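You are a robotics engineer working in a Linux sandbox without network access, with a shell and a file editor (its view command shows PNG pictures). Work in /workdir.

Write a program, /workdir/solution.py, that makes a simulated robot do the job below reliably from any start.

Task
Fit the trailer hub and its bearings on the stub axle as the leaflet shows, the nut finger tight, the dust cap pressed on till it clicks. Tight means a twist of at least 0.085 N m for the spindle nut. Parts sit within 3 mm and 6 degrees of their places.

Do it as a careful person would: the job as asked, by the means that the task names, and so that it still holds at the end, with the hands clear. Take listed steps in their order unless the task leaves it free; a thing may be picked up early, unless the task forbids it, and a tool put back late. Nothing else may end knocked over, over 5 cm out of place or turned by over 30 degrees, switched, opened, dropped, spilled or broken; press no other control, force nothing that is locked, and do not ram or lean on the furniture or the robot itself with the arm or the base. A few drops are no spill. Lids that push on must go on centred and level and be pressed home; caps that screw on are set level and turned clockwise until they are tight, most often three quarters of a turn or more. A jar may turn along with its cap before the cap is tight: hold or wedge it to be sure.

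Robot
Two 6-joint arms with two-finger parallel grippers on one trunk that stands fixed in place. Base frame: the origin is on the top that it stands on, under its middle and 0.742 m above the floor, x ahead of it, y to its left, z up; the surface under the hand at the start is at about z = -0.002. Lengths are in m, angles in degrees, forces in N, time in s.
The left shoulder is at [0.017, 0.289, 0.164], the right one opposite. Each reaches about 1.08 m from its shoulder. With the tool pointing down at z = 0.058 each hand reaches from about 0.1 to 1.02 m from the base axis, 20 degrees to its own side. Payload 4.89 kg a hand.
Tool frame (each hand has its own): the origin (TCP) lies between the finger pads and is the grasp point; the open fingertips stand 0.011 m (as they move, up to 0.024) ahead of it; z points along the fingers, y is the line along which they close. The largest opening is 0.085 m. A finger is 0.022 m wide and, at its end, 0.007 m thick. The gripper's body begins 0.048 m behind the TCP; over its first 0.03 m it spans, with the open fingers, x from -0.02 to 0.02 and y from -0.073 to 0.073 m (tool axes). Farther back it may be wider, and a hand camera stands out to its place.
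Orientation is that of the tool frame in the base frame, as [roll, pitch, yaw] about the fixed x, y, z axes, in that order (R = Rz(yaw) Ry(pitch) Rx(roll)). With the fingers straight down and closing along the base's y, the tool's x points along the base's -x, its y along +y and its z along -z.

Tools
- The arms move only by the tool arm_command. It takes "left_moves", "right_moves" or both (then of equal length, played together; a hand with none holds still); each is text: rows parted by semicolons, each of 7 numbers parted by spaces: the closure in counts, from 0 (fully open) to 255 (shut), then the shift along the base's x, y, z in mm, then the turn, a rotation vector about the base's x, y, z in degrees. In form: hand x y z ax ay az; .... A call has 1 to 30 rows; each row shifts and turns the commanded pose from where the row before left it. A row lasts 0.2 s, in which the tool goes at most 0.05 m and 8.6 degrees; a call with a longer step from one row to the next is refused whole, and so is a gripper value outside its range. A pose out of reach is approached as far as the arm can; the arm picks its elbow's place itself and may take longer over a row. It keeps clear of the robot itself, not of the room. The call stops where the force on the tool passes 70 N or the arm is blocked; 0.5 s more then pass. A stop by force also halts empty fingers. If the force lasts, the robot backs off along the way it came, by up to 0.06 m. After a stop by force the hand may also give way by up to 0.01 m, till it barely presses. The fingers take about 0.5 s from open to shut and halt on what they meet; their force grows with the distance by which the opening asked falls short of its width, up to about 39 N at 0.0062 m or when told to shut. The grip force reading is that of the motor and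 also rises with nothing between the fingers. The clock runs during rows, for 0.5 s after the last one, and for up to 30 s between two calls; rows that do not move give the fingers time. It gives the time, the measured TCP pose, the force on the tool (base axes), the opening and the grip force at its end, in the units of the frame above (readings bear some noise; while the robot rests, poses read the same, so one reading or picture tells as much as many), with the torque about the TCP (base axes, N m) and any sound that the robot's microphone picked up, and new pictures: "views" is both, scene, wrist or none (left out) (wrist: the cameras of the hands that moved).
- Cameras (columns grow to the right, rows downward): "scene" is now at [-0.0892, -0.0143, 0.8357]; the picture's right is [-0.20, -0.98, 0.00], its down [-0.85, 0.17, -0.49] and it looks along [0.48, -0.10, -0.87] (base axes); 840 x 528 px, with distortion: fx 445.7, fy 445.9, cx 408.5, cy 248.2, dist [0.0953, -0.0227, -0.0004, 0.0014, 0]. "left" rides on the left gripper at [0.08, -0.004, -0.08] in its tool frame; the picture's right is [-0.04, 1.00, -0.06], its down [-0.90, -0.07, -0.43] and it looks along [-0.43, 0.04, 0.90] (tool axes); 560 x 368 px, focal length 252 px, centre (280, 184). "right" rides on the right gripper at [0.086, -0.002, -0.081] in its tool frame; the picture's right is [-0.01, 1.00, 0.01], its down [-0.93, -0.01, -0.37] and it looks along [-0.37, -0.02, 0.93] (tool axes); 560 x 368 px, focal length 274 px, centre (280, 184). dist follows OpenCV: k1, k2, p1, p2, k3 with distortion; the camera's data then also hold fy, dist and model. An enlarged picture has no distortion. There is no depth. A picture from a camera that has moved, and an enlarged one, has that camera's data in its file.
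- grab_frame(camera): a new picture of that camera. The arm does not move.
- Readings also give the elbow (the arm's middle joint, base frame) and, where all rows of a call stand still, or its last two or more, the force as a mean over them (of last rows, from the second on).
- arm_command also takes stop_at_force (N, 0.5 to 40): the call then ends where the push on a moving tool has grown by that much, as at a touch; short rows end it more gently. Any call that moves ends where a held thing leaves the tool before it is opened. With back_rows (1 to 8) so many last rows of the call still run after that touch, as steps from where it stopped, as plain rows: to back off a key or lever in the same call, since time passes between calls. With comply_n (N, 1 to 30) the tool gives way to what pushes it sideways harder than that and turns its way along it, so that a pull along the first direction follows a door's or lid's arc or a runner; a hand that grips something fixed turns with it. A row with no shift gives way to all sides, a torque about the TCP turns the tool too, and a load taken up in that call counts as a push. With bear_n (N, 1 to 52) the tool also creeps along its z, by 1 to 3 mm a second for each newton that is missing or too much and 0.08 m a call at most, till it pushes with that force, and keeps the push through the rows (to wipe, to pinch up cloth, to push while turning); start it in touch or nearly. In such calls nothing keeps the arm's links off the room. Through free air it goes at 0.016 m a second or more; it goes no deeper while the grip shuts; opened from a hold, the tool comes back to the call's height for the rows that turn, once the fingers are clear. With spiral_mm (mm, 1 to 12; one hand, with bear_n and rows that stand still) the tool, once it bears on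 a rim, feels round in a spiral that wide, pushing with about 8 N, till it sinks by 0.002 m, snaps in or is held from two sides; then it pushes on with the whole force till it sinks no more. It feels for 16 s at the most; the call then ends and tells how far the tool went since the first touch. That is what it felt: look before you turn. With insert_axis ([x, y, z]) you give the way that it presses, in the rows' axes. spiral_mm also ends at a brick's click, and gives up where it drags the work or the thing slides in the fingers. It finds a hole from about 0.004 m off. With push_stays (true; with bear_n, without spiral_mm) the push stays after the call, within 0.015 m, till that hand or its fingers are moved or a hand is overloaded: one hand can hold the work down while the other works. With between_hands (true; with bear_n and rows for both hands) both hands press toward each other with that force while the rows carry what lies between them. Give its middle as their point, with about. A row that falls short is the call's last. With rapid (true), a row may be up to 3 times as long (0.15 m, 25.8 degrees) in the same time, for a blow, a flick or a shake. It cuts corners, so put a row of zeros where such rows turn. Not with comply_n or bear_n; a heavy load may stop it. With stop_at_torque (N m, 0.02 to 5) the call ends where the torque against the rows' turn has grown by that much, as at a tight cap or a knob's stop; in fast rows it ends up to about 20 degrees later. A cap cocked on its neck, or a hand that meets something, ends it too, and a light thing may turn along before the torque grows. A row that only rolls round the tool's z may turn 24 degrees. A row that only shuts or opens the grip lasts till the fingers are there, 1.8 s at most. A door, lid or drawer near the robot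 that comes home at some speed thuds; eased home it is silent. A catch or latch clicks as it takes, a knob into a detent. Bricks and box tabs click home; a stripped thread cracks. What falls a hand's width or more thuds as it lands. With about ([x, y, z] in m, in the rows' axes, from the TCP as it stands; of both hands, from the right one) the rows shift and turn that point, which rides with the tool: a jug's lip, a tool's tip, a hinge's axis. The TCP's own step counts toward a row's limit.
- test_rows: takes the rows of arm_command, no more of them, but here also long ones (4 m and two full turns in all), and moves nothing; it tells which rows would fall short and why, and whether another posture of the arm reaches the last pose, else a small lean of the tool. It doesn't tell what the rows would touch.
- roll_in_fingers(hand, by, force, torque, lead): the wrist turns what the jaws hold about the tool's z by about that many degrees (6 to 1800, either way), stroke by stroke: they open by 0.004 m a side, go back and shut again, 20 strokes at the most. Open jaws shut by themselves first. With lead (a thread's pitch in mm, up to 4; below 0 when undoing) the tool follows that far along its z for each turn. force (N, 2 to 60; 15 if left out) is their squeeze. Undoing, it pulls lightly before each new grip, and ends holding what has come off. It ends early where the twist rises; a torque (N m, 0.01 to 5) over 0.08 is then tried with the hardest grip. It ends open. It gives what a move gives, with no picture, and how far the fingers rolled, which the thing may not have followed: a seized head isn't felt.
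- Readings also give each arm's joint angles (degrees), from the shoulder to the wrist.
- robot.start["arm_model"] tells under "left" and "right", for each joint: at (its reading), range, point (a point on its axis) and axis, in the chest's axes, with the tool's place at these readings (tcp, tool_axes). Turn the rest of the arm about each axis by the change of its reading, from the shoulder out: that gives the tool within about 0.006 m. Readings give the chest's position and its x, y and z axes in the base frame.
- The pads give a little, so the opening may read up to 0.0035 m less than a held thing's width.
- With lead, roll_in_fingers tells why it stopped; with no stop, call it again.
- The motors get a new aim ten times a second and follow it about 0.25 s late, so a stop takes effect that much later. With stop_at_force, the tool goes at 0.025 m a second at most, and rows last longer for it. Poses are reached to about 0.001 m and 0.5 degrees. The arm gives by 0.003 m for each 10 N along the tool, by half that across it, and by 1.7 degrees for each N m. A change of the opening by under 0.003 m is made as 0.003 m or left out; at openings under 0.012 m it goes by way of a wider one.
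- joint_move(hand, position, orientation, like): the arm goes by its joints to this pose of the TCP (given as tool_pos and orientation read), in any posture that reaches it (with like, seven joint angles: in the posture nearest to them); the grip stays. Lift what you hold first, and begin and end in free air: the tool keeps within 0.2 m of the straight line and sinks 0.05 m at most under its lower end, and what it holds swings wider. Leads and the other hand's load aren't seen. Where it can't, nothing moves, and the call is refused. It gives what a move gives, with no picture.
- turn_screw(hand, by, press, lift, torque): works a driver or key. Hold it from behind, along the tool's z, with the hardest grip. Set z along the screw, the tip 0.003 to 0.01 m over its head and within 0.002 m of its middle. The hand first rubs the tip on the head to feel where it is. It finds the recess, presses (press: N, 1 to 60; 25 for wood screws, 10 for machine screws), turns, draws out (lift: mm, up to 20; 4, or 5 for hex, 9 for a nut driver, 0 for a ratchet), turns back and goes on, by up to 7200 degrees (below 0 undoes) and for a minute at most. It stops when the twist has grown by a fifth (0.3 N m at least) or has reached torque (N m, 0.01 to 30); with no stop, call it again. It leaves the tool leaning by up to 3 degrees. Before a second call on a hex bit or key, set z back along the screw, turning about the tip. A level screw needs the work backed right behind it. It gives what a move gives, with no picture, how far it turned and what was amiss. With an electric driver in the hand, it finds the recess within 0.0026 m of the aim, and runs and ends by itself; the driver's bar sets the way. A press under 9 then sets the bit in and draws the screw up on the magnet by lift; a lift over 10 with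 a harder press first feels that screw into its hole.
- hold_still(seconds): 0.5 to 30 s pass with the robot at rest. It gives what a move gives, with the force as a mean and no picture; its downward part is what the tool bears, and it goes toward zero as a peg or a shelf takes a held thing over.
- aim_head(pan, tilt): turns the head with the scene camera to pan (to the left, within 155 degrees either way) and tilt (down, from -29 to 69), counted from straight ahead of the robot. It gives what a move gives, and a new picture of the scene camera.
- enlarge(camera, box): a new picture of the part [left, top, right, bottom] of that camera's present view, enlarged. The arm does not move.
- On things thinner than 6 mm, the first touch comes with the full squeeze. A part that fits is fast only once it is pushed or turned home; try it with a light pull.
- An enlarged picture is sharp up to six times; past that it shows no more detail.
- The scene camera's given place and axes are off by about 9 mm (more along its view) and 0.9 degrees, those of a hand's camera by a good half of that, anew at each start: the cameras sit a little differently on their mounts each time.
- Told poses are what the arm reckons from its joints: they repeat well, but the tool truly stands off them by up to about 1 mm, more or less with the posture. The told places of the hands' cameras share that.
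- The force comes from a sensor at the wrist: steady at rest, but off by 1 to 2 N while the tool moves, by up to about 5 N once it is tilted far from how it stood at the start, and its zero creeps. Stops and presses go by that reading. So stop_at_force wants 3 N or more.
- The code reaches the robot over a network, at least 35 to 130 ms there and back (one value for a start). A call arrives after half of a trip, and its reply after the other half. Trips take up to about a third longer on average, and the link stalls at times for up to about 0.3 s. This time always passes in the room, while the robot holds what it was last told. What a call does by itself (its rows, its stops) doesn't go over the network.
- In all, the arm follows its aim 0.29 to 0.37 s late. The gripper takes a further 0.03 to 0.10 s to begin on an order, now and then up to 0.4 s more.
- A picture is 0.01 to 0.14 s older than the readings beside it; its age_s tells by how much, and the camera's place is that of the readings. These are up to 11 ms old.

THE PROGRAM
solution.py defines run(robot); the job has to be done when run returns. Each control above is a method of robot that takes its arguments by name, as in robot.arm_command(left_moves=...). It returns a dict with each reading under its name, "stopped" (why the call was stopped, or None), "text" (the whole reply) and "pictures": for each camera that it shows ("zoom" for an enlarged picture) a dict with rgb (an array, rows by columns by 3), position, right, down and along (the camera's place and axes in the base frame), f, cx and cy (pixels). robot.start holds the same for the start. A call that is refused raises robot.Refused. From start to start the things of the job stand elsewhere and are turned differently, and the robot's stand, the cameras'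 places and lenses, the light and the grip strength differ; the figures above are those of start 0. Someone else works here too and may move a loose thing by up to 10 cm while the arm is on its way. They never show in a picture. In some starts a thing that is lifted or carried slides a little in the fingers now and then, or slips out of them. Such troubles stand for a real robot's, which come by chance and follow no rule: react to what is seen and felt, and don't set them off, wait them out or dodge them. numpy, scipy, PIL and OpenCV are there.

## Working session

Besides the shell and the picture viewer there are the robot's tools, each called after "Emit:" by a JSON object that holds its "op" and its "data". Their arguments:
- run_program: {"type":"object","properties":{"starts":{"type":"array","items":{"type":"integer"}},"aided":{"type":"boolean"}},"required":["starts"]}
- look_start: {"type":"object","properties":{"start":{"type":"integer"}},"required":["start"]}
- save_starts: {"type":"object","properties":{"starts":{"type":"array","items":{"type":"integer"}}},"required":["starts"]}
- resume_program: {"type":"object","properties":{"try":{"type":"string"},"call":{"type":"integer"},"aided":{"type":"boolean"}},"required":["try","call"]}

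Start 0 reads:
time_s: 0.0
left_tool_pos: [0.45, 0.1504, 0.4173]
left_orientation: [-179.9, 0.1, 179.9]
left_force: [0.0, 0.0, 0.0]
left_ft_torque: [0.0, 0.0, 0.0]
left_width: 0.0853
left_grasp_force: 0.1
left_joint angles: [18.2, -4.2, 0.0, 83.7, 79.6, 90.0, 18.2]
left_elbow: [0.028, 0.423, 0.5881]
right_tool_pos: [0.5337, -0.1738, 0.3434]
right_orientation: [180.0, 0.0, -180.0]
right_force: [0.0, 0.0, 0.0]
right_ft_torque: [0.0, 0.0, 0.0]
right_width: 0.0853
right_grasp_force: 0.0
right_joint angles: [12.9, 3.3, 0.0, 87.1, 90.4, 90.0, 12.9]
right_elbow: [0.0819, -0.4079, 0.5879]
chest position: [-0.0, 0.0001, 0.1641]
chest axes: [[1.0, 0.0, 0.0], [0.0, 1.0, 0.0], [0.0, 0.0, 1.0]]
head pan, tilt: [-11.4, 60.6]
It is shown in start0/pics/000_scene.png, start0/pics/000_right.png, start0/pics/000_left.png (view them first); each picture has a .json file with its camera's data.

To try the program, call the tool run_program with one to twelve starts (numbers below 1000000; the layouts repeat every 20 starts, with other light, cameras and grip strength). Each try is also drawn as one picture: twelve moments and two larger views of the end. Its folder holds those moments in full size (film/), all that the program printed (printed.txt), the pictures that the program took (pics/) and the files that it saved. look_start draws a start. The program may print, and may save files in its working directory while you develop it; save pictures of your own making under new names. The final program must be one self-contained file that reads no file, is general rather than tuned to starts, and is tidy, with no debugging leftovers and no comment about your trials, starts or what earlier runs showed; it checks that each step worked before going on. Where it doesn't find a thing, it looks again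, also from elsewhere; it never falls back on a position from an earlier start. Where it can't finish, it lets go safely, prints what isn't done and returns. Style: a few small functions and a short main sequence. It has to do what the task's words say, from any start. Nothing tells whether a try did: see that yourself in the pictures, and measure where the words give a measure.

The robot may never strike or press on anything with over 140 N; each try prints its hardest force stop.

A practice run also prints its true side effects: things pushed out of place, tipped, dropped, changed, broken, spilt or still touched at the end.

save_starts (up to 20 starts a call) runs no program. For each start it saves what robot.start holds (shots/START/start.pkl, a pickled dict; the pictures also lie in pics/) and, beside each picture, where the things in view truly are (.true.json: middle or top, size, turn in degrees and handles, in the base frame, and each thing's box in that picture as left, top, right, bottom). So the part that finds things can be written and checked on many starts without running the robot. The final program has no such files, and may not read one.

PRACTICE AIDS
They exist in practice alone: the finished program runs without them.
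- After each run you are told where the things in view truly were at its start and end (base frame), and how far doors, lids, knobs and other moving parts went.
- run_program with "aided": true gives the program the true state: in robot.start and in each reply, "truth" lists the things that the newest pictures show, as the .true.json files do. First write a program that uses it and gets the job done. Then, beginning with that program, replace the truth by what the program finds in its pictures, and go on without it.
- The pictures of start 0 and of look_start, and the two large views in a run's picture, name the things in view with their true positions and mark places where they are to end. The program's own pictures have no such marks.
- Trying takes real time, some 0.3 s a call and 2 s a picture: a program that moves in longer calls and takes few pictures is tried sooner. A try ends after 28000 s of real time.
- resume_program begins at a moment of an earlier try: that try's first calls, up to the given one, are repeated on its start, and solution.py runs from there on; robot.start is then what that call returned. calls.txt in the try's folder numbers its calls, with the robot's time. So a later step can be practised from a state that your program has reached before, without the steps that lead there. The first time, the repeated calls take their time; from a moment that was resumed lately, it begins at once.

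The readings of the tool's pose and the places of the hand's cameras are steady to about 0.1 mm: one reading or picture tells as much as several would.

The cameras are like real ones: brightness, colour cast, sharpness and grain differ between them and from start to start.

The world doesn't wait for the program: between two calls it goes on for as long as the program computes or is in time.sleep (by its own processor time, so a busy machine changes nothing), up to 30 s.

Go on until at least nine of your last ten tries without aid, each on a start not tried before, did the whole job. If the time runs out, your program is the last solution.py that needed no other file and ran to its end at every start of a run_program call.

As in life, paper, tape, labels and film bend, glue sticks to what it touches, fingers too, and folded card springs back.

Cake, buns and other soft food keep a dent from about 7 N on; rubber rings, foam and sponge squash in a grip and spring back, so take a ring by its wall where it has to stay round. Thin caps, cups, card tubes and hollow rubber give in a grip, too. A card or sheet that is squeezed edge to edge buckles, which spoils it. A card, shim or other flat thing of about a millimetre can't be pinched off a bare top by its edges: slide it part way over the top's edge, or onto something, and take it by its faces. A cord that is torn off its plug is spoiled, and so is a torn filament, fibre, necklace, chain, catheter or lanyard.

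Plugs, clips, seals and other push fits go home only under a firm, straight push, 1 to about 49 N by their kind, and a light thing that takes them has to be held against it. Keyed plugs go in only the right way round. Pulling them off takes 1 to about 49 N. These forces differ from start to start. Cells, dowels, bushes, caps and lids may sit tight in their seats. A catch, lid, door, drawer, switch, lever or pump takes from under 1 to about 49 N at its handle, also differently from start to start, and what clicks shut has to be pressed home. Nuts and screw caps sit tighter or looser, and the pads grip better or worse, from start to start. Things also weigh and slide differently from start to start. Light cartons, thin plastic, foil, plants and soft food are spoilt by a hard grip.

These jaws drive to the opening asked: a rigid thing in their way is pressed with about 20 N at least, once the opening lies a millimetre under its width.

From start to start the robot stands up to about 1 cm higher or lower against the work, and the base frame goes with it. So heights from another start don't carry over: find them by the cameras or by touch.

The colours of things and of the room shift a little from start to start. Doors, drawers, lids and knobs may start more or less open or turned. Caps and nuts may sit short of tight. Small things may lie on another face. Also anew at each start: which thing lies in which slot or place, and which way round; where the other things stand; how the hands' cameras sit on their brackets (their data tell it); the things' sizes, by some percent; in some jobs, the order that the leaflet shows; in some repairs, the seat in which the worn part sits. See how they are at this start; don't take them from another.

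```bash
cd /workdir && ls -laR . | head -50 && cat start0/pics/*.json && nproc && free -g
```

```text
.:
total 16
drwxr-xr-x  4 agent agent 4096 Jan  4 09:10 .
drwxr-xr-x 22 root  root  4096 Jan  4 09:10 ..
drwxr-xr-x  2 agent agent 4096 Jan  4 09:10 pics
drwxr-xr-x  3 agent agent 4096 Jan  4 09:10 start0

./pics:
total 8
drwxr-xr-x 2 agent agent 4096 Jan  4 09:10 .
drwxr-xr-x 4 agent agent 4096 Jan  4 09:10 ..

./start0:
total 12
drwxr-xr-x 3 agent agent 4096 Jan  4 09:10 .
drwxr-xr-x 4 agent agent 4096 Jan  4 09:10 ..
drwxr-xr-x 2 agent agent 4096 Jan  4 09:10 pics

./start0/pics:
total 1228
drwxr-xr-x 2 agent agent   4096 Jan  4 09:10 .
drwxr-xr-x 3 agent agent   4096 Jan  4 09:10 ..
-rw-r--r-- 1 agent agent    198 Jan  1  1970 000_left.json
-rw-r--r-- 1 agent agent 271907 Jan  1  1970 000_left.png
-rw-r--r-- 1 agent agent    197 Jan  1  1970 000_right.json
-rw-r--r-- 1 agent agent 294140 Jan  1  1970 000_right.png
-rw-r--r-- 1 agent agent    280 Jan  1  1970 000_scene.json
-rw-r--r-- 1 agent agent 664410 Jan  1  1970 000_scene.png
{"position": [0.3689, 0.1452, 0.4969], "right": [0.0448, 0.9972, 0.0603], "down": [0.9004, -0.0665, 0.4299], "along": [0.4327, 0.0352, -0.9008], "f": 252.5, "cx": 280.0, "cy": 184.0, "age_s": 0.053}{"position": [0.4477, -0.1768, 0.4248], "right": [0.0152, 0.9998, -0.0152], "down": [0.93, -0.0086, 0.3673], "along": [0.3671, -0.0197, -0.93], "f": 273.8, "cx": 280.0, "cy": 184.0, "age_s": 0.033}{"position": [-0.0892, -0.0143, 0.8357], "right": [-0.1979, -0.9802, 0.0], "down": [-0.8537, 0.1724, -0.4915], "along": [0.4818, -0.0973, -0.8709], "f": 445.7, "cx": 408.5, "cy": 248.2, "fy": 445.9, "dist": [0.0953, -0.0227, -0.0004, 0.0014, 0], "model": "radial", "age_s": 0.031}2
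               total        used        free      shared  buff/cache   available
Mem:               3           0           3           0           0           3
Swap:              0           0           0
```

View /workdir/start0/pics/000_scene.png

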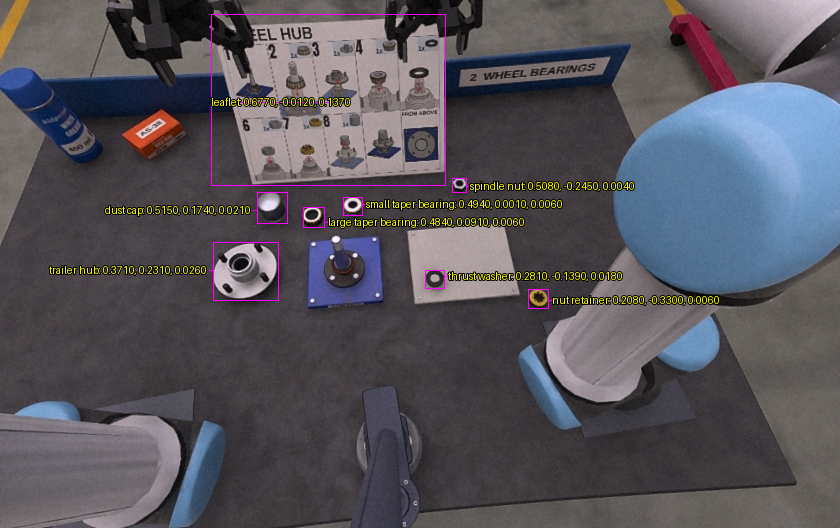

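View /workdir/start0/pics/000_right.png

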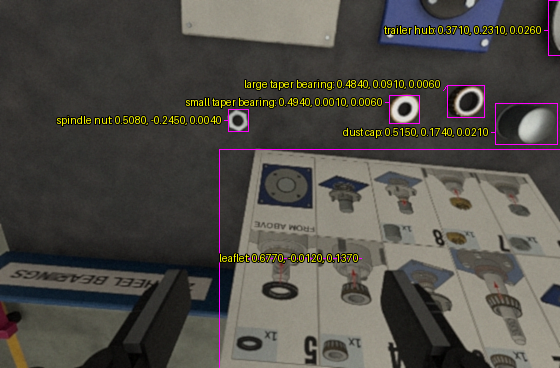

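View /workdir/start0/pics/000_left.png

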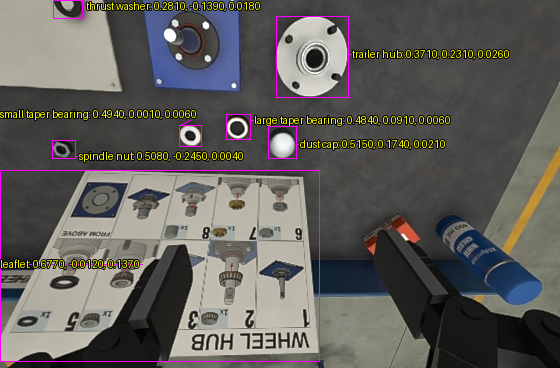

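Emit:
{"op": "save_starts", "data": {"starts": [0,1,2,3,4,5,6,7,8,9,10,11,12,13,14,15,16,17,18,19]}}

```text
shots/0: start.pkl, pics/000_scene.true.json, pics/000_right.true.json, pics/000_left.true.json
shots/1: start.pkl, pics/000_scene.true.json, pics/000_right.true.json, pics/000_left.true.json
shots/2: start.pkl, pics/000_scene.true.json, pics/000_right.true.json, pics/000_left.true.json
shots/3: start.pkl, pics/000_scene.true.json, pics/000_right.true.json, pics/000_left.true.json
shots/4: start.pkl, pics/000_scene.true.json, pics/000_right.true.json, pics/000_left.true.json
shots/5: start.pkl, pics/000_scene.true.json, pics/000_right.true.json, pics/000_left.true.json
shots/6: start.pkl, pics/000_scene.true.json, pics/000_right.true.json, pics/000_left.true.json
shots/7: start.pkl, pics/000_scene.true.json, pics/000_right.true.json, pics/000_left.true.json
shots/8: start.pkl, pics/000_scene.true.json, pics/000_right.true.json, pics/000_left.true.json
shots/9: start.pkl, pics/000_scene.true.json, pics/000_right.true.json, pics/000_left.true.json
shots/10: start.pkl, pics/000_scene.true.json, pics/000_right.true.json, pics/000_left.true.json
shots/11: start.pkl, pics/000_scene.true.json, pics/000_right.true.json, pics/000_left.true.json
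shots/12: start.pkl, pics/000_scene.true.json, pics/000_right.true.json, pics/000_left.true.json
shots/13: start.pkl, pics/000_scene.true.json, pics/000_right.true.json, pics/000_left.true.json
shots/14: start.pkl, pics/000_scene.true.json, pics/000_right.true.json, pics/000_left.true.json
shots/15: start.pkl, pics/000_scene.true.json, pics/000_right.true.json, pics/000_left.true.json
shots/16: start.pkl, pics/000_scene.true.json, pics/000_right.true.json, pics/000_left.true.json
shots/17: start.pkl, pics/000_scene.true.json, pics/000_right.true.json, pics/000_left.true.json
shots/18: start.pkl, pics/000_scene.true.json, pics/000_right.true.json, pics/000_left.true.json
shots/19: start.pkl, pics/000_scene.true.json, pics/000_right.true.json, pics/000_left.true.json
```

```bash
cd /workdir && ls shots/0 shots/0/pics && cat shots/0/pics/000_scene.true.json && python3 -c "
import pickle,numpy as np
d=pickle.load(open('shots/0/start.pkl','rb'))
for k,v in d.items():
    if k=='pictures':
        for c,p in v.items(): print(c,{a:(b.shape if a=='rgb' else b) for a,b in p.items()})
    else: print(k,':',v)
"; python3 -c "import cv2,scipy,numpy,sys;print(cv2.__version__,scipy.__version__,numpy.__version__,sys.version)"; pip list 2>/dev/null
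```

```text
shots/0:
pics
start.pkl

shots/0/pics:
000_left.json
000_left.png
000_left.true.json
000_right.json
000_right.png
000_right.true.json
000_scene.json
000_scene.png
000_scene.true.json
{"time_s": 0.0, "things": [{"name": "large taper bearing", "centre": [0.484, 0.091, 0.006], "size": [0.046, 0.046, 0.016], "yaw": 43.0, "tilt": 0, "foot_top_z": [-0.002, 0.014], "box": [303, 207, 324, 227]}, {"name": "trailer hub", "centre": [0.371, 0.231, 0.026], "size": [0.124, 0.124, 0.056], "yaw": 8.0, "tilt": 0, "foot_top_z": [-0.002, 0.054], "box": [213, 242, 278, 300]}, {"name": "small taper bearing", "centre": [0.494, 0.001, 0.006], "size": [0.04, 0.04, 0.016], "yaw": 172.0, "tilt": 0, "foot_top_z": [-0.002, 0.014], "box": [343, 197, 362, 215]}, {"name": "thrust washer", "centre": [0.281, -0.139, 0.018], "size": [0.037, 0.037, 0.004], "yaw": -96.0, "tilt": 0, "foot_top_z": [0.016, 0.02], "box": [425, 270, 444, 288]}, {"name": "nut retainer", "centre": [0.208, -0.33, 0.006], "size": [0.036, 0.036, 0.016], "yaw": 77.0, "tilt": 0, "foot_top_z": [-0.002, 0.014], "box": [528, 289, 548, 308]}, {"name": "spindle nut", "centre": [0.508, -0.245, 0.004], "size": [0.027, 0.031, 0.013], "yaw": -145.0, "tilt": 0, "foot_top_z": [-0.002, 0.011], "box": [452, 178, 466, 192]}, {"name": "dust cap", "centre": [0.515, 0.174, 0.021], "size": [0.053, 0.053, 0.046], "yaw": 87.0, "tilt": 0, "foot_top_z": [-0.002, 0.044], "box": [257, 192, 287, 223]}, {"name": "leaflet", "centre": [0.677, -0.012, 0.137], "size": [0.441, 0.202, 0.279], "yaw": -96.0, "tilt": 0, "foot_top_z": [-0.002, 0.276], "box": [211, 14, 445, 185]}]}stopped : None
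text : time_s: 0.0
left_tool_pos: [0.45, 0.1504, 0.4173]
left_orientation: [-179.9, 0.1, 179.9]
left_force: [0.0, 0.0, 0.0]
left_ft_torque: [0.0, 0.0, 0.0]
left_width: 0.0853
left_grasp_force: 0.1
left_joint angles: [18.2, -4.2, 0.0, 83.7, 79.6, 90.0, 18.2]
left_elbow: [0.028, 0.423, 0.5881]
right_tool_pos: [0.5337, -0.1738, 0.3434]
right_orientation: [180.0, 0.0, -180.0]
right_force: [0.0, 0.0, 0.0]
right_ft_torque: [0.0, 0.0, 0.0]
right_width: 0.0853
right_grasp_force: 0.0
right_joint angles: [12.9, 3.3, 0.0, 87.1, 90.4, 90.0, 12.9]
right_elbow: [0.0819, -0.4079, 0.5879]
chest position: [-0.0, 0.0001, 0.1641]
chest axes: [[1.0, 0.0, 0.0], [0.0, 1.0, 0.0], [0.0, 0.0, 1.0]]
head pan, tilt: [-11.4, 60.6]
time_s : 0.0
left_tool_pos : [0.45, 0.1504, 0.4173]
left_orientation : [-179.9, 0.1, 179.9]
left_force : [0.0, 0.0, 0.0]
left_ft_torque : [0.0, 0.0, 0.0]
left_width : 0.0853
left_grasp_force : 0.1
left_joint angles : [18.2, -4.2, 0.0, 83.7, 79.6, 90.0, 18.2]
left_elbow : [0.028, 0.423, 0.5881]
right_tool_pos : [0.5337, -0.1738, 0.3434]
right_orientation : [180.0, 0.0, -180.0]
right_force : [0.0, 0.0, 0.0]
right_ft_torque : [0.0, 0.0, 0.0]
right_width : 0.0853
right_grasp_force : 0.0
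right_joint angles : [12.9, 3.3, 0.0, 87.1, 90.4, 90.0, 12.9]
right_elbow : [0.0819, -0.4079, 0.5879]
chest position : [-0.0, 0.0001, 0.1641]
chest axes : [[1.0, 0.0, 0.0], [0.0, 1.0, 0.0], [0.0, 0.0, 1.0]]
head pan, tilt : [-11.4, 60.6]
scene {'position': array([-0.0892, -0.0143,  0.8357]), 'right': array([-0.1979, -0.9802,  0.    ]), 'down': array([-0.8537,  0.1724, -0.4915]), 'along': array([ 0.4818, -0.0973, -0.8709]), 'f': 445.7, 'cx': 408.5, 'cy': 248.2, 'fy': 445.9, 'dist': array([ 0.0953, -0.0227, -0.0004,  0.0014,  0.    ]), 'model': 'radial', 'age_s': 0.031, 'rgb': (528, 840, 3)}
right {'position': array([ 0.4477, -0.1768,  0.4248]), 'right': array([ 0.0152,  0.9998, -0.0152]), 'down': array([ 0.93  , -0.0086,  0.3673]), 'along': array([ 0.3671, -0.0197, -0.93  ]), 'f': 273.8, 'cx': 280.0, 'cy': 184.0, 'age_s': 0.033, 'rgb': (368, 560, 3)}
left {'position': array([0.3689, 0.1452, 0.4969]), 'right': array([0.0448, 0.9972, 0.0603]), 'down': array([ 0.9004, -0.0665,  0.4299]), 'along': array([ 0.4327,  0.0352, -0.9008]), 'f': 252.5, 'cx': 280.0, 'cy': 184.0, 'age_s': 0.053, 'rgb': (368, 560, 3)}
arm_model : {'left': {'at': [18.21, -4.16, 0.0, 83.66, 79.59, 89.96, 18.16], 'range': [[-170.0, 170.0], [-95.0, 112.0], [0.0, 0.0], [2.0, 164.0], [-66.0, 273.0], [-170.0, 170.0], [-175.0, 175.0]], 'point': [[0.06, 0.42, 0.0], [0.0169, 0.2889, 0.0], [0.0169, 0.2889, 0.0], [0.0285, 0.423, 0.4239], [0.3946, 0.3025, 0.4954], [0.3549, 0.1819, 0.4954], [0.45, 0.1505, 0.3955]], 'axis': [[0.0, 0.0, -1.0], [0.3126, 0.9499, 0.0], [0.0, 0.0, 0.0], [0.3126, 0.9499, 0.0], [-0.3126, -0.9499, 0.0], [0.9499, -0.3126, 0.0015], [-0.0012, 0.0012, 1.0]], 'slides': [False, False, False, False, False, False, False], 'tcp': [0.4502, 0.1504, 0.2535], 'tool_axes': [[-1.0, 0.0009, -0.0012], [0.0009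, 1.0, -0.0012], [0.0012, -0.0012, -1.0]]}, 'right': {'at': [12.9, 3.32, 0.0, 87.1, 90.43, 90.0, 12.91], 'range': [[-170.0, 170.0], [-95.0, 112.0], [0.0, 0.0], [2.0, 164.0], [-66.0, 273.0], [-170.0, 170.0], [-175.0, 175.0]], 'point': [[0.06, -0.42, 0.0], [0.0292, -0.2855, 0.0], [0.0292, -0.2855, 0.0], [0.0824, -0.4077, 0.4243], [0.4645, -0.3202, 0.4214], [0.4362, -0.1964, 0.4214], [0.5337, -0.174, 0.3214]], 'axis': [[0.0, 0.0, 1.0], [-0.2233, 0.9748, 0.0], [0.0, 0.0, 0.0], [-0.2233, 0.9748, 0.0], [0.2233, -0.9748, 0.0], [-0.9748, -0.2233, -0.0002], [0.0001, 0.0001, -1.0]], 'slides': [False, False, False, False, False, False, False], 'tcp': [0.5337, -0.174, 0.1794], 'tool_axes': [[-1.0, 0.0001, -0.0001], [0.0001, 1.0, 0.0001], [0.0001, 0.0001, -1.0]]}}
4.12.0 1.16.1 2.3.5 3.13.15 (main, Aug  5 2026, 12:25:43) [GCC 15.3.0]
```

```bash
cd /workdir && mkdir -p dev && python3 -c "
import pickle,numpy as np,cv2
ims=[]
for s in range(20):
    d=pickle.load(open(f'shots/{s}/start.pkl','rb'))
    im=d['pictures']['scene']['rgb'][:,:,::-1].copy()
    cv2.putText(im,str(s),(10,30),0,1,(0,255,255),2)
    ims.append(im)
for k in range(5):
    q=ims[4*k:4*k+4]
    cv2.imwrite(f'dev/m{k}.png',np.vstack([np.hstack(q[:2]),np.hstack(q[2:])]))
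"
```

```text
(no output)
```

View /workdir/dev/m0.png

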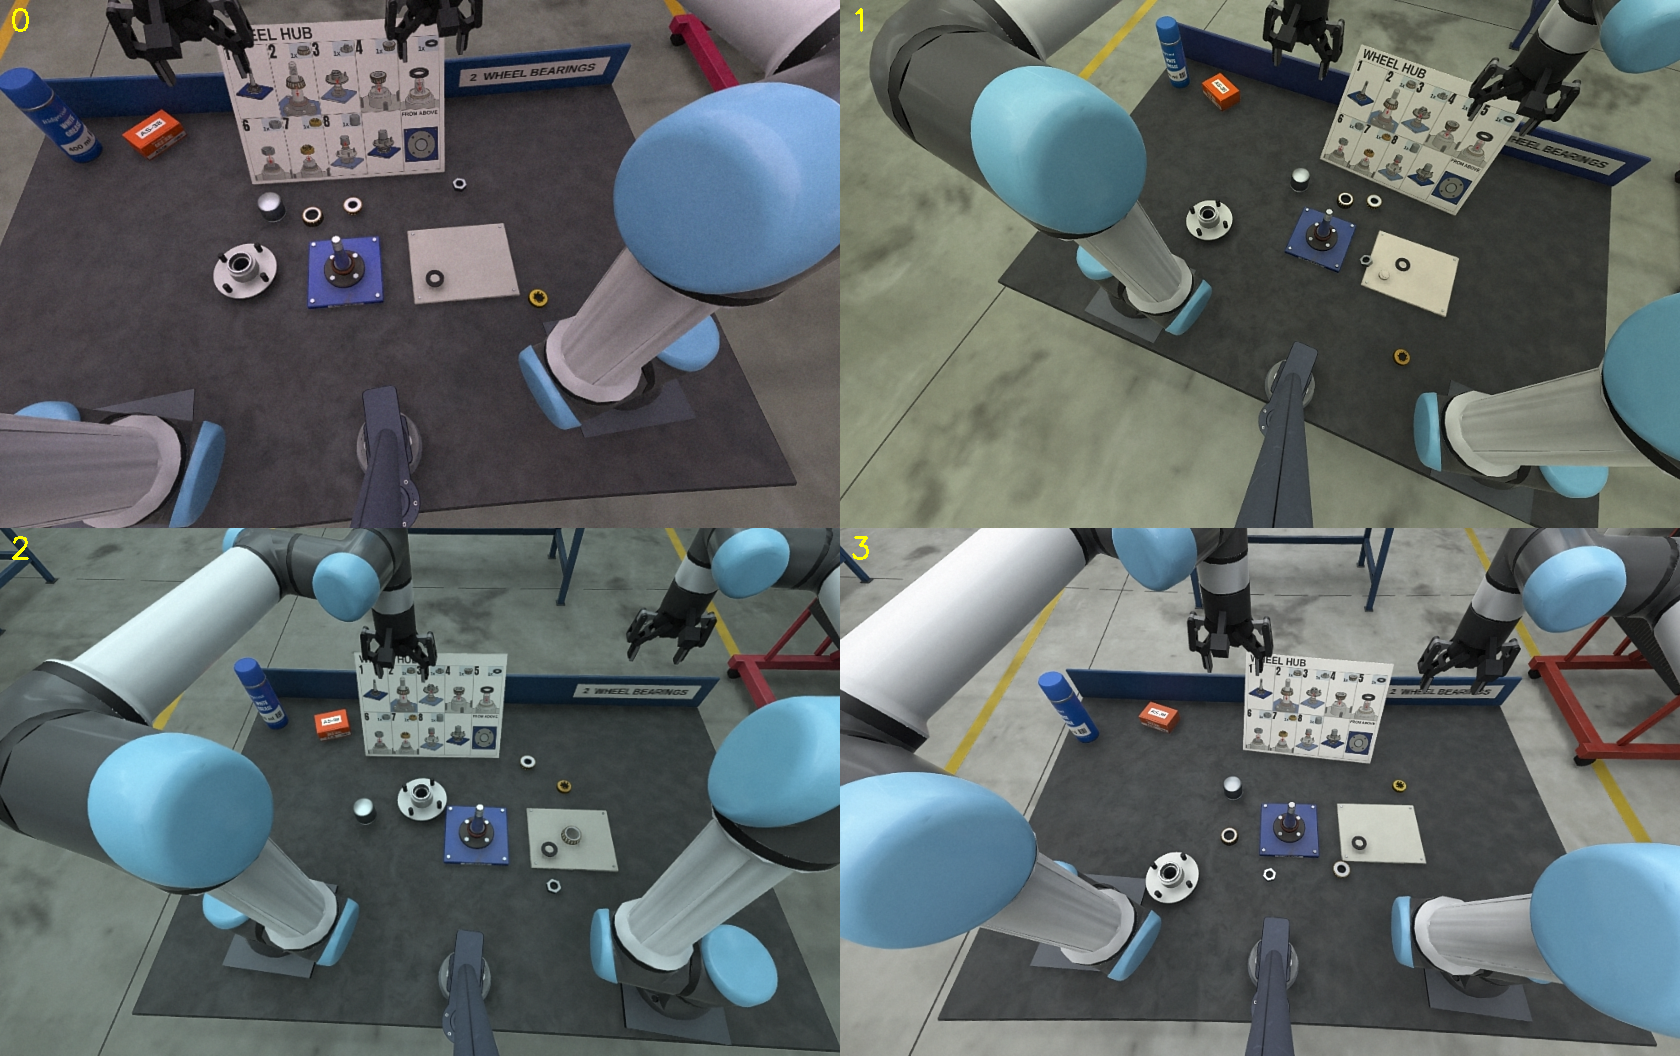

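View /workdir/dev/m1.png

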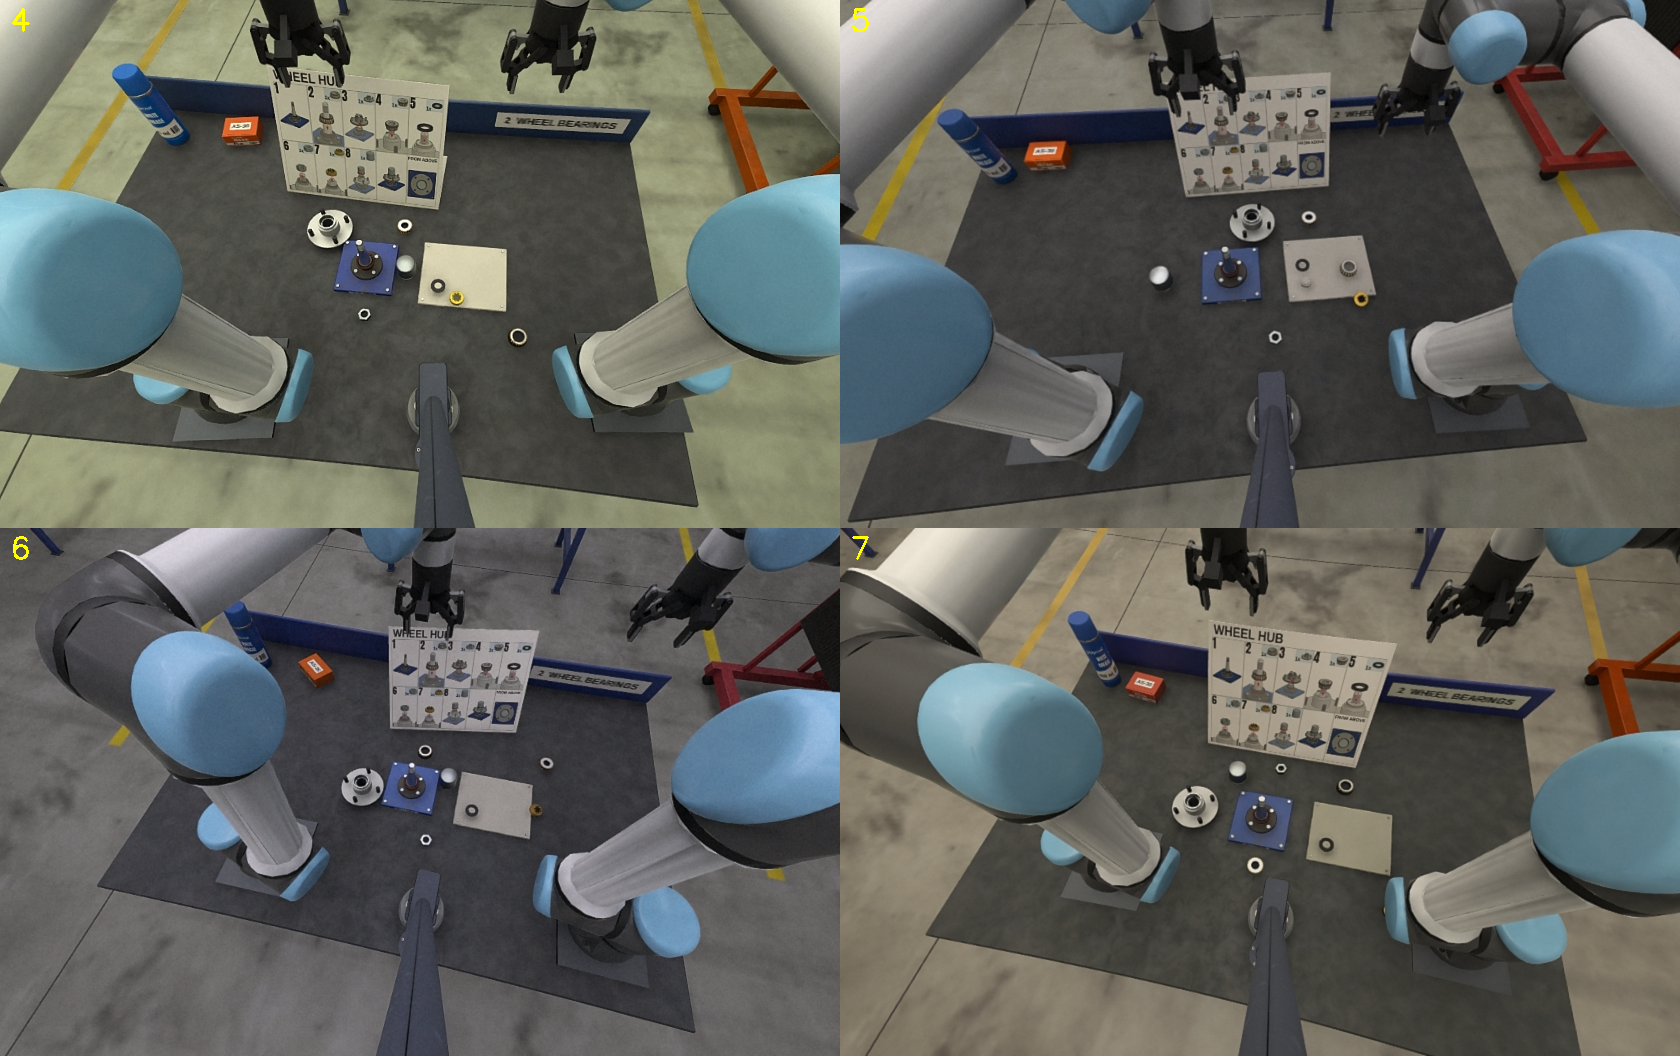

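View /workdir/dev/m2.png

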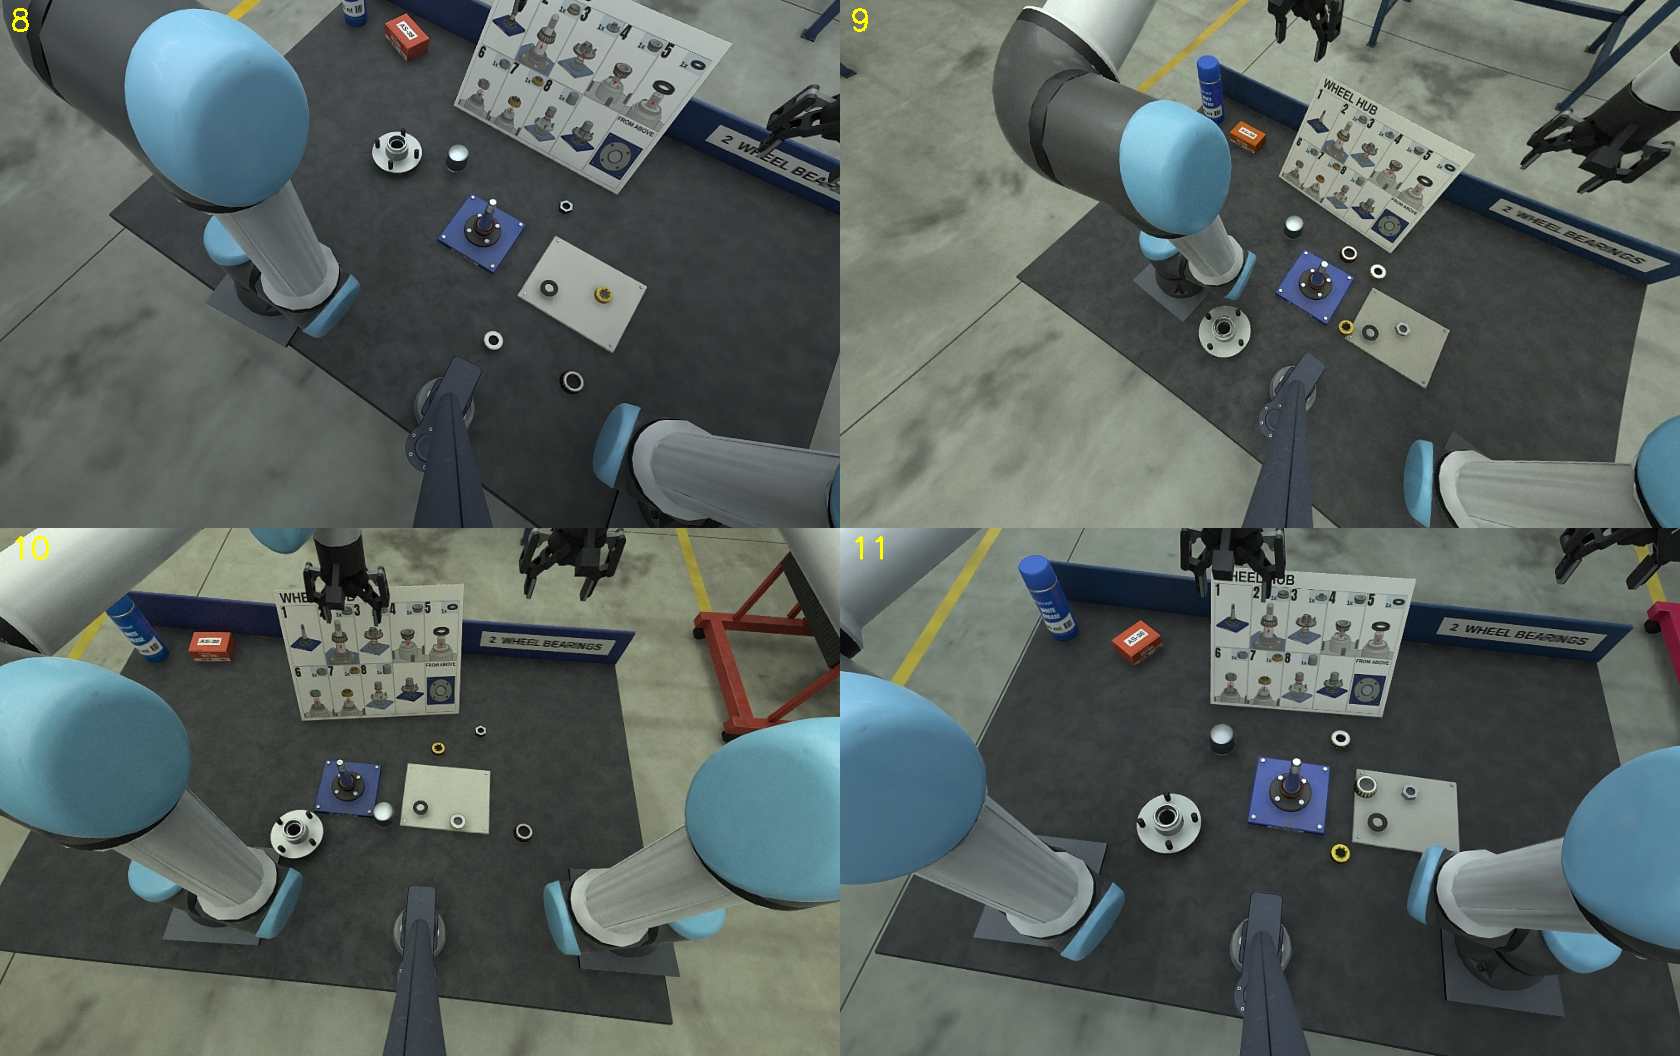

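```bash
cd /workdir && python3 -c "
import json,pickle
for s in range(20):
    T={}
    seen={}
    for c in ['scene','left','right']:
        for t in json.load(open(f'shots/{s}/pics/000_{c}.true.json'))['things']:
            T[t['name']]=t; seen.setdefault(t['name'],[]).append(c[0])
    d=pickle.load(open(f'shots/{s}/start.pkl','rb'))
    print('START',s,d['left_tool_pos'],d['right_tool_pos'],d['head pan, tilt'])
    for n in sorted(T):
        t=T[n]
        print('  ',n[:12].ljust(12),[round(1000*x) for x in t['centre'][:2]],[round(1000*x) for x in t['size']],int(t['yaw']),t['tilt'],[round(1000*x) for x in t['foot_top_z']],''.join(seen[n]),{k:v for k,v in t.items() if k not in ('name','centre','size','yaw','tilt','foot_top_z','box')} or '')
"
```

```text
START 0 [0.45, 0.1504, 0.4173] [0.5337, -0.1738, 0.3434] [-11.4, 60.6]
   dust cap     [515, 174] [53, 53, 46] 87 0 [-2, 44] slr 
   large taper  [484, 91] [46, 46, 16] 43 0 [-2, 14] slr 
   leaflet      [677, -12] [441, 202, 279] -96 0 [-2, 276] slr 
   nut retainer [208, -330] [36, 36, 16] 77 0 [-2, 14] slr 
   small taper  [494, 1] [40, 40, 16] 172 0 [-2, 14] slr 
   spindle nut  [508, -245] [27, 31, 13] -145 0 [-2, 11] slr 
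   thrust washe [281, -139] [37, 37, 4] -96 0 [16, 20] slr 
   trailer hub  [371, 231] [124, 124, 56] 8 0 [-2, 54] slr 
START 1 [0.516, 0.2197, 0.3498] [0.5375, -0.1601, 0.343] [23.4, 65.5]
   dust cap     [517, 185] [53, 53, 46] 60 0 [-2, 45] slr 
   large taper  [514, 48] [46, 46, 16] 83 0 [-2, 14] slr 
   leaflet      [701, -45] [406, 186, 256] -95 0 [-2, 255] slr 
   nut retainer [161, -209] [36, 36, 16] 85 0 [-2, 14] slr 
   small taper  [540, -26] [40, 40, 16] -19 0 [-2, 14] slr 
   spindle nut  [358, -62] [27, 31, 13] -177 24 [-2, 23] slr 
   thrust washe [387, -149] [37, 37, 4] -70 0 [6, 10] slr 
   trailer hub  [298, 356] [123, 123, 56] 43 0 [-2, 54] slr 
START 2 [0.5238, 0.2009, 0.3288] [0.6407, -0.3235, 0.3292] [8.5, 59.6]
   axle seal bo [646, 476] [94, 75, 38] -66 0 [-10, 28] slr 
   dust cap     [359, 304] [57, 57, 50] -95 0 [-10, 40] slr 
   large taper  [364, -233] [50, 50, 17] 98 0 [-2, 15] slr 
   leaflet      [665, 169] [392, 180, 247] -84 0 [-10, 237] slr 
   nut retainer [517, -220] [39, 39, 17] 135 0 [-10, 7] slr 
   small taper  [585, -118] [43, 43, 17] 32 0 [-10, 7] slr 
   spindle nut  [225, -187] [29, 33, 14] -13 0 [-10, 4] slr 
   thrust washe [315, -176] [40, 40, 4] -85 0 [8, 12] slr 
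   trailer hub  [418, 161] [133, 133, 60] 113 0 [-10, 50] slr 
START 3 [0.4589, 0.1207, 0.4043] [0.4781, -0.2943, 0.3724] [4.6, 59.5]
   dust cap     [434, 153] [54, 54, 48] 21 0 [-6, 42] slr 
   large taper  [291, 142] [48, 48, 16] 143 0 [-6, 10] slr 
   leaflet      [670, -53] [390, 179, 246] -92 0 [-6, 240] slr 
   nut retainer [495, -321] [37, 37, 16] 160 0 [-6, 10] slr 
   small taper  [226, -151] [41, 41, 16] 71 0 [-6, 10] slr 
   spindle nut  [196, 26] [28, 32, 13] 20 0 [-6, 7] slr 
   thrust washe [299, -197] [38, 38, 4] -86 0 [12, 16] slr 
   trailer hub  [166, 261] [127, 127, 57] -66 0 [-6, 52] slr 
START 4 [0.5218, 0.2059, 0.3754] [0.5238, -0.2002, 0.3559] [-0.8, 63.6]
   dust cap     [328, 59] [50, 50, 44] 92 0 [-7, 36] slr 
   large taper  [152, -195] [44, 44, 15] -1 0 [-7, 8] slr 
   leaflet      [637, 167] [419, 192, 264] -99 0 [-7, 257] slr 
   nut retainer [247, -61] [34, 34, 15] 155 0 [1, 16] slr 
   small taper  [453, 65] [38, 38, 15] -135 0 [-7, 8] slr 
   spindle nut  [211, 156] [25, 29, 12] 51 0 [-7, 5] slr 
   thrust washe [277, -17] [35, 35, 4] -97 0 [11, 14] slr 
   trailer hub  [444, 257] [117, 117, 53] 70 0 [-7, 45] slr 
START 5 [0.4656, 0.09, 0.3865] [0.4809, -0.2889, 0.3078] [-3.9, 62.4]
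   dust cap     [327, 253] [50, 50, 44] 58 0 [-2, 42] slr 
   large taper  [333, -202] [44, 44, 15] 172 0 [6, 21] slr 
   leaflet      [685, 18] [399, 183, 252] -87 0 [-2, 250] slr 
   nut retainer [250, -219] [34, 34, 15] 152 19 [-4, 25] slr 
   small taper  [491, -119] [38, 38, 15] -137 0 [-2, 13] slr 
   spindle nut  [170, -12] [26, 30, 12] -82 0 [-2, 10] slr 
   thrust washe [350, -89] [35, 35, 4] -104 0 [6, 10] slr 
   trailer hub  [479, 32] [118, 118, 53] -69 0 [-2, 51] slr 
START 6 [0.5506, 0.1114, 0.3346] [0.6002, -0.3645, 0.3572] [12.3, 64.6]
   dust cap     [367, -3] [52, 52, 45] 125 0 [-7, 38] slr 
   large taper  [452, 82] [45, 45, 16] 130 0 [-7, 8] slr 
   leaflet      [643, 29] [403, 185, 254] -80 0 [-7, 247] slr 
   nut retainer [328, -260] [35, 35, 16] 30 17 [-9, 20] slr 
   small taper  [488, -282] [39, 39, 16] 110 0 [-7, 8] slr 
   spindle nut  [175, 24] [26, 30, 13] 131 0 [-7, 6] slr 
   thrust washe [283, -84] [36, 36, 4] -90 0 [11, 15] slr 
   trailer hub  [288, 233] [121, 121, 55] -141 0 [-7, 48] slr 
START 7 [0.5282, 0.1893, 0.3972] [0.5623, -0.2598, 0.3532] [10.7, 64.8]
   dust cap     [375, 161] [54, 54, 48] 14 0 [-2, 46] slr 
   large taper  [392, -147] [48, 48, 16] -126 0 [-2, 14] slr 
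   leaflet      [570, 51] [449, 206, 283] -91 0 [-2, 281] slr 
   nut retainer [74, -276] [37, 37, 16] -45 0 [-2, 14] slr 
   small taper  [118, 61] [41, 41, 16] 169 0 [-2, 14] slr 
   spindle nut  [418, 42] [28, 32, 13] -113 0 [-2, 11] slr 
   thrust washe [206, -110] [38, 38, 4] -91 0 [16, 20] slr 
   trailer hub  [248, 255] [127, 127, 57] -103 0 [-2, 55] slr 
START 8 [0.5158, 0.2211, 0.3895] [0.4892, -0.2741, 0.3324] [28.2, 67.7]
   dust cap     [513, 220] [50, 50, 44] 10 0 [-8, 36] slr 
   large taper  [160, -192] [44, 44, 15] -129 0 [-8, 7] slr 
   leaflet      [737, 69] [443, 203, 280] -98 0 [-8, 272] slr 
   nut retainer [354, -186] [34, 34, 15] 1 0 [0, 15] slr 
   small taper  [160, -29] [38, 38, 15] -112 0 [-8, 7] slr 
   spindle nut  [519, -47] [26, 30, 12] 47 0 [-8, 5] slr 
   thrust washe [312, -84] [35, 35, 4] -96 0 [10, 14] slr 
   trailer hub  [463, 352] [117, 117, 53] 146 0 [-8, 45] slr 
START 9 [0.4837, 0.3855, 0.4267] [0.5447, -0.134, 0.3605] [37.4, 65.2]
   dust cap     [365, 258] [57, 57, 50] -63 0 [-2, 49] slr 
   large taper  [399, 85] [50, 50, 17] 53 0 [-2, 16] slr 
   leaflet      [589, 197] [425, 195, 268] -94 0 [-2, 267] slr 
   nut retainer [208, -21] [39, 39, 17] 165 17 [-3, 28] slr 
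   small taper  [398, -8] [44, 44, 17] -7 0 [-2, 16] slr 
   spindle nut  [292, -134] [29, 34, 14] -41 0 [6, 20] slr 
   thrust washe [232, -75] [40, 40, 4] -85 0 [16, 21] slr 
   trailer hub  [5, 218] [134, 134, 61] 45 0 [-2, 59] slr 
START 10 [0.5355, 0.1673, 0.3111] [0.5259, -0.1952, 0.3912] [4.5, 64.0]
   dust cap     [254, 100] [50, 50, 44] 150 0 [-7, 37] slr 
   large taper  [238, -227] [44, 44, 15] 130 0 [-7, 8] slr 
   leaflet      [640, 152] [421, 193, 266] -82 0 [-7, 259] slr 
   nut retainer [454, -19] [34, 34, 15] -73 0 [-7, 8] slr 
   small taper  [249, -73] [38, 38, 15] -136 0 [1, 16] slr 
   spindle nut  [515, -128] [26, 30, 12] -147 0 [-7, 5] slr 
   thrust washe [278, 16] [35, 35, 4] -92 0 [11, 14] slr 
   trailer hub  [195, 291] [118, 118, 53] -72 0 [-7, 46] slr 
START 11 [0.4631, 0.102, 0.3616] [0.4746, -0.3887, 0.4211] [7.5, 64.6]
   dust cap     [420, 130] [56, 56, 49] -99 0 [-7, 41] slr 
   large taper  [347, -185] [49, 49, 17] -121 0 [1, 17] slr 
   leaflet      [622, -22] [397, 182, 251] -89 0 [-7, 243] slr 
   nut retainer [195, -137] [38, 38, 17] 150 0 [-7, 9] slr 
   small taper  [460, -129] [42, 42, 17] 53 0 [-7, 9] slr 
   spindle nut  [343, -274] [28, 33, 14] -166 0 [1, 14] slr 
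   thrust washe [266, -207] [39, 39, 4] -92 0 [11, 15] slr 
   trailer hub  [213, 207] [130, 130, 59] 148 0 [-7, 51] slr 
START 12 [0.5228, 0.2041, 0.3576] [0.4732, -0.3026, 0.3509] [15.1, 64.1]
   dust cap     [476, 12] [54, 54, 48] -136 0 [-9, 39] slr 
   large taper  [361, -91] [48, 48, 16] 43 0 [-1, 16] slr 
   leaflet      [702, 108] [389, 178, 246] -83 0 [-9, 237] slr 
   nut retainer [377, -203] [37, 37, 16] 91 0 [-1, 16] slr 
   small taper  [188, -20] [41, 41, 16] 134 0 [-9, 8] slr 
   spindle nut  [201, 89] [28, 32, 13] 153 0 [-9, 4] slr 
   thrust washe [302, -87] [38, 38, 4] -94 0 [9, 13] slr 
   trailer hub  [358, 224] [127, 127, 57] -105 0 [-9, 49] slr 
START 13 [0.4936, 0.2665, 0.3724] [0.5266, -0.1935, 0.3488] [9.7, 60.7]
   dust cap     [456, 290] [52, 52, 45] -151 0 [-1, 45] slr 
   large taper  [413, -41] [45, 45, 16] -42 0 [7, 23] slr 
   leaflet      [720, 38] [447, 205, 282] -90 0 [-1, 282] slr 
   nut retainer [566, -115] [35, 35, 16] 9 0 [-1, 15] slr 
   small taper  [527, -205] [40, 40, 16] -72 0 [-1, 15] slr 
   spindle nut  [526, 9] [26, 30, 13] 87 0 [-1, 12] slr 
   thrust washe [394, -117] [36, 36, 4] -95 0 [7, 11] slr 
   trailer hub  [250, 270] [121, 121, 55] -9 0 [-1, 54] slr 
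START 14 [0.5309, 0.1829, 0.3652] [0.5164, -0.2188, 0.3273] [-1.6, 61.8]
   dust cap     [486, 153] [54, 54, 47] 55 0 [-1, 46] slr 
   large taper  [447, -123] [47, 47, 16] 8 0 [7, 23] slr 
   leaflet      [715, -25] [418, 192, 264] -88 0 [-1, 263] slr 
   nut retainer [165, -51] [37, 37, 16] -9 0 [-1, 15] slr 
   small taper  [256, -48] [41, 41, 16] 155 0 [-1, 15] slr 
   spindle nut  [178, -201] [28, 32, 13] -91 0 [-1, 12] slr 
   thrust washe [364, -165] [38, 38, 4] -98 0 [7, 11] slr 
   trailer hub  [510, 14] [126, 126, 57] -151 0 [-1, 56] slr 
START 15 [0.5424, 0.56, 0.381] [0.475, -0.0042, 0.3994] [40.9, 61.2]
   axle seal bo [636, 578] [105, 70, 38] -32 0 [-2, 37] slr 
   dust cap     [249, 261] [50, 50, 44] -49 0 [-2, 42] slr 
   large taper  [138, 95] [44, 44, 15] 147 0 [-2, 14] slr 
   leaflet      [595, 128] [398, 183, 251] -99 0 [-2, 250] slr 
   nut retainer [287, 20] [34, 34, 15] -10 19 [-3, 25] slr 
   small taper  [273, -114] [38, 38, 15] 83 0 [6, 22] slr 
   spindle nut  [109, -89] [26, 30, 12] -49 0 [-2, 11] slr 
   thrust washe [317, -43] [35, 35, 4] -120 0 [6, 10] slr 
   trailer hub  [303, 389] [118, 118, 53] 61 0 [-2, 51] slr 
   white grease [584, 793] [66, 66, 200] -75 0 [-2, 198] slr 
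START 16 [0.6449, 0.2536, 0.3092] [0.5108, -0.2336, 0.352] [-0.5, 63.7]
   axle seal bo [729, 503] [99, 71, 38] -41 0 [-7, 31] slr 
   dust cap     [504, 316] [52, 52, 46] -2 0 [-7, 39] slr 
   large taper  [355, -271] [46, 46, 16] -101 0 [1, 17] slr 
   leaflet      [709, 57] [438, 201, 276] -86 0 [-7, 269] slr 
   nut retainer [128, -107] [36, 36, 16] -133 0 [-7, 9] slr 
   small taper  [450, -201] [40, 40, 16] -160 20 [-10, 22] slr 
   spindle nut  [205, -8] [27, 31, 13] 74 0 [-7, 6] slr 
   thrust washe [344, -121] [37, 37, 4] -83 0 [1, 5] slr 
   trailer hub  [478, 34] [123, 123, 55] 9 0 [-7, 48] slr 
START 17 [0.4691, 0.4635, 0.4318] [0.3872, 0.0308, 0.4148] [14.9, 62.0]
   dust cap     [194, 240] [56, 56, 49] -152 0 [0, 49] slr 
   large taper  [111, 125] [49, 49, 17] 151 0 [0, 17] slr 
   leaflet      [612, 198] [412, 189, 260] -79 0 [0, 260] slr 
   nut retainer [264, -145] [38, 38, 17] -107 13 [-2, 26] slr 
   small taper  [197, 83] [43, 43, 17] -108 0 [0, 17] slr 
   spindle nut  [382, 22] [29, 33, 14] -120 0 [8, 21] slr 
   thrust washe [296, 31] [39, 39, 4] -84 0 [18, 22] slr 
   trailer hub  [441, 499] [132, 132, 59] 17 0 [0, 59] slr 
START 18 [0.5478, 0.3363, 0.4133] [0.5298, -0.1841, 0.3973] [20.6, 63.8]
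   dust cap     [296, 401] [51, 51, 44] -100 0 [-1, 44] slr 
   large taper  [365, -187] [44, 44, 15] 80 0 [7, 23] slr 
   leaflet      [619, 272] [447, 205, 282] -81 0 [-1, 282] slr 
   nut retainer [215, -49] [34, 34, 15] 117 0 [-1, 15] slr 
   small taper  [544, -44] [39, 39, 15] -134 0 [-1, 15] slr 
   spindle nut  [449, -203] [26, 30, 12] 104 0 [7, 20] slr 
   thrust washe [325, -81] [35, 35, 4] -83 0 [17, 21] slr 
   trailer hub  [290, 241] [118, 118, 53] -168 0 [-1, 53] slr 
START 19 [0.4647, 0.0979, 0.3966] [0.4668, -0.3765, 0.3379] [8.3, 61.2]
   dust cap     [569, -64] [51, 51, 45] 92 0 [-3, 42] slr 
   large taper  [354, -147] [44, 44, 15] 83 0 [-3, 12] slr 
   leaflet      [734, 0] [423, 194, 267] -97 0 [-3, 264] slr 
   nut retainer [504, -226] [35, 35, 15] 112 0 [-3, 12] slr 
   small taper  [257, -68] [39, 39, 15] -77 0 [-3, 12] slr 
   spindle nut  [514, -158] [26, 30, 12] 145 0 [-3, 9] slr 
   thrust washe [394, -267] [35, 35, 4] -101 0 [5, 9] slr 
   trailer hub  [357, 146] [119, 119, 54] 72 0 [-3, 51] slr 
```

```bash
cd /workdir && cat > solution.py <<'EOF'
import numpy as np, cv2, pickle
def run(robot):
    s=robot.start
    for t in s['truth']: print(t)
    r=robot.arm_command(left_moves=';'.join(['0 -20 40 0 0 0 0']*6), right_moves=';'.join(['0 -20 -40 0 0 0 0']*6), views='both')
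    print(r['text']); print(r.keys())
    for box in [(211,14,445,185),(215,35,320,115),(310,35,445,115),(235,112,335,185),(320,108,445,180),(290,225,400,315),(205,235,290,305),(250,185,370,235),(400,220,560,315)]:
        r=robot.enlarge(camera='scene',box=list(box))
        p=r['pictures']['zoom']
        print({k:(v.shape if k=='rgb' else v) for k,v in p.items()})
    print(r['text']); print(r.keys())
EOF
```

```text
(no output)
```

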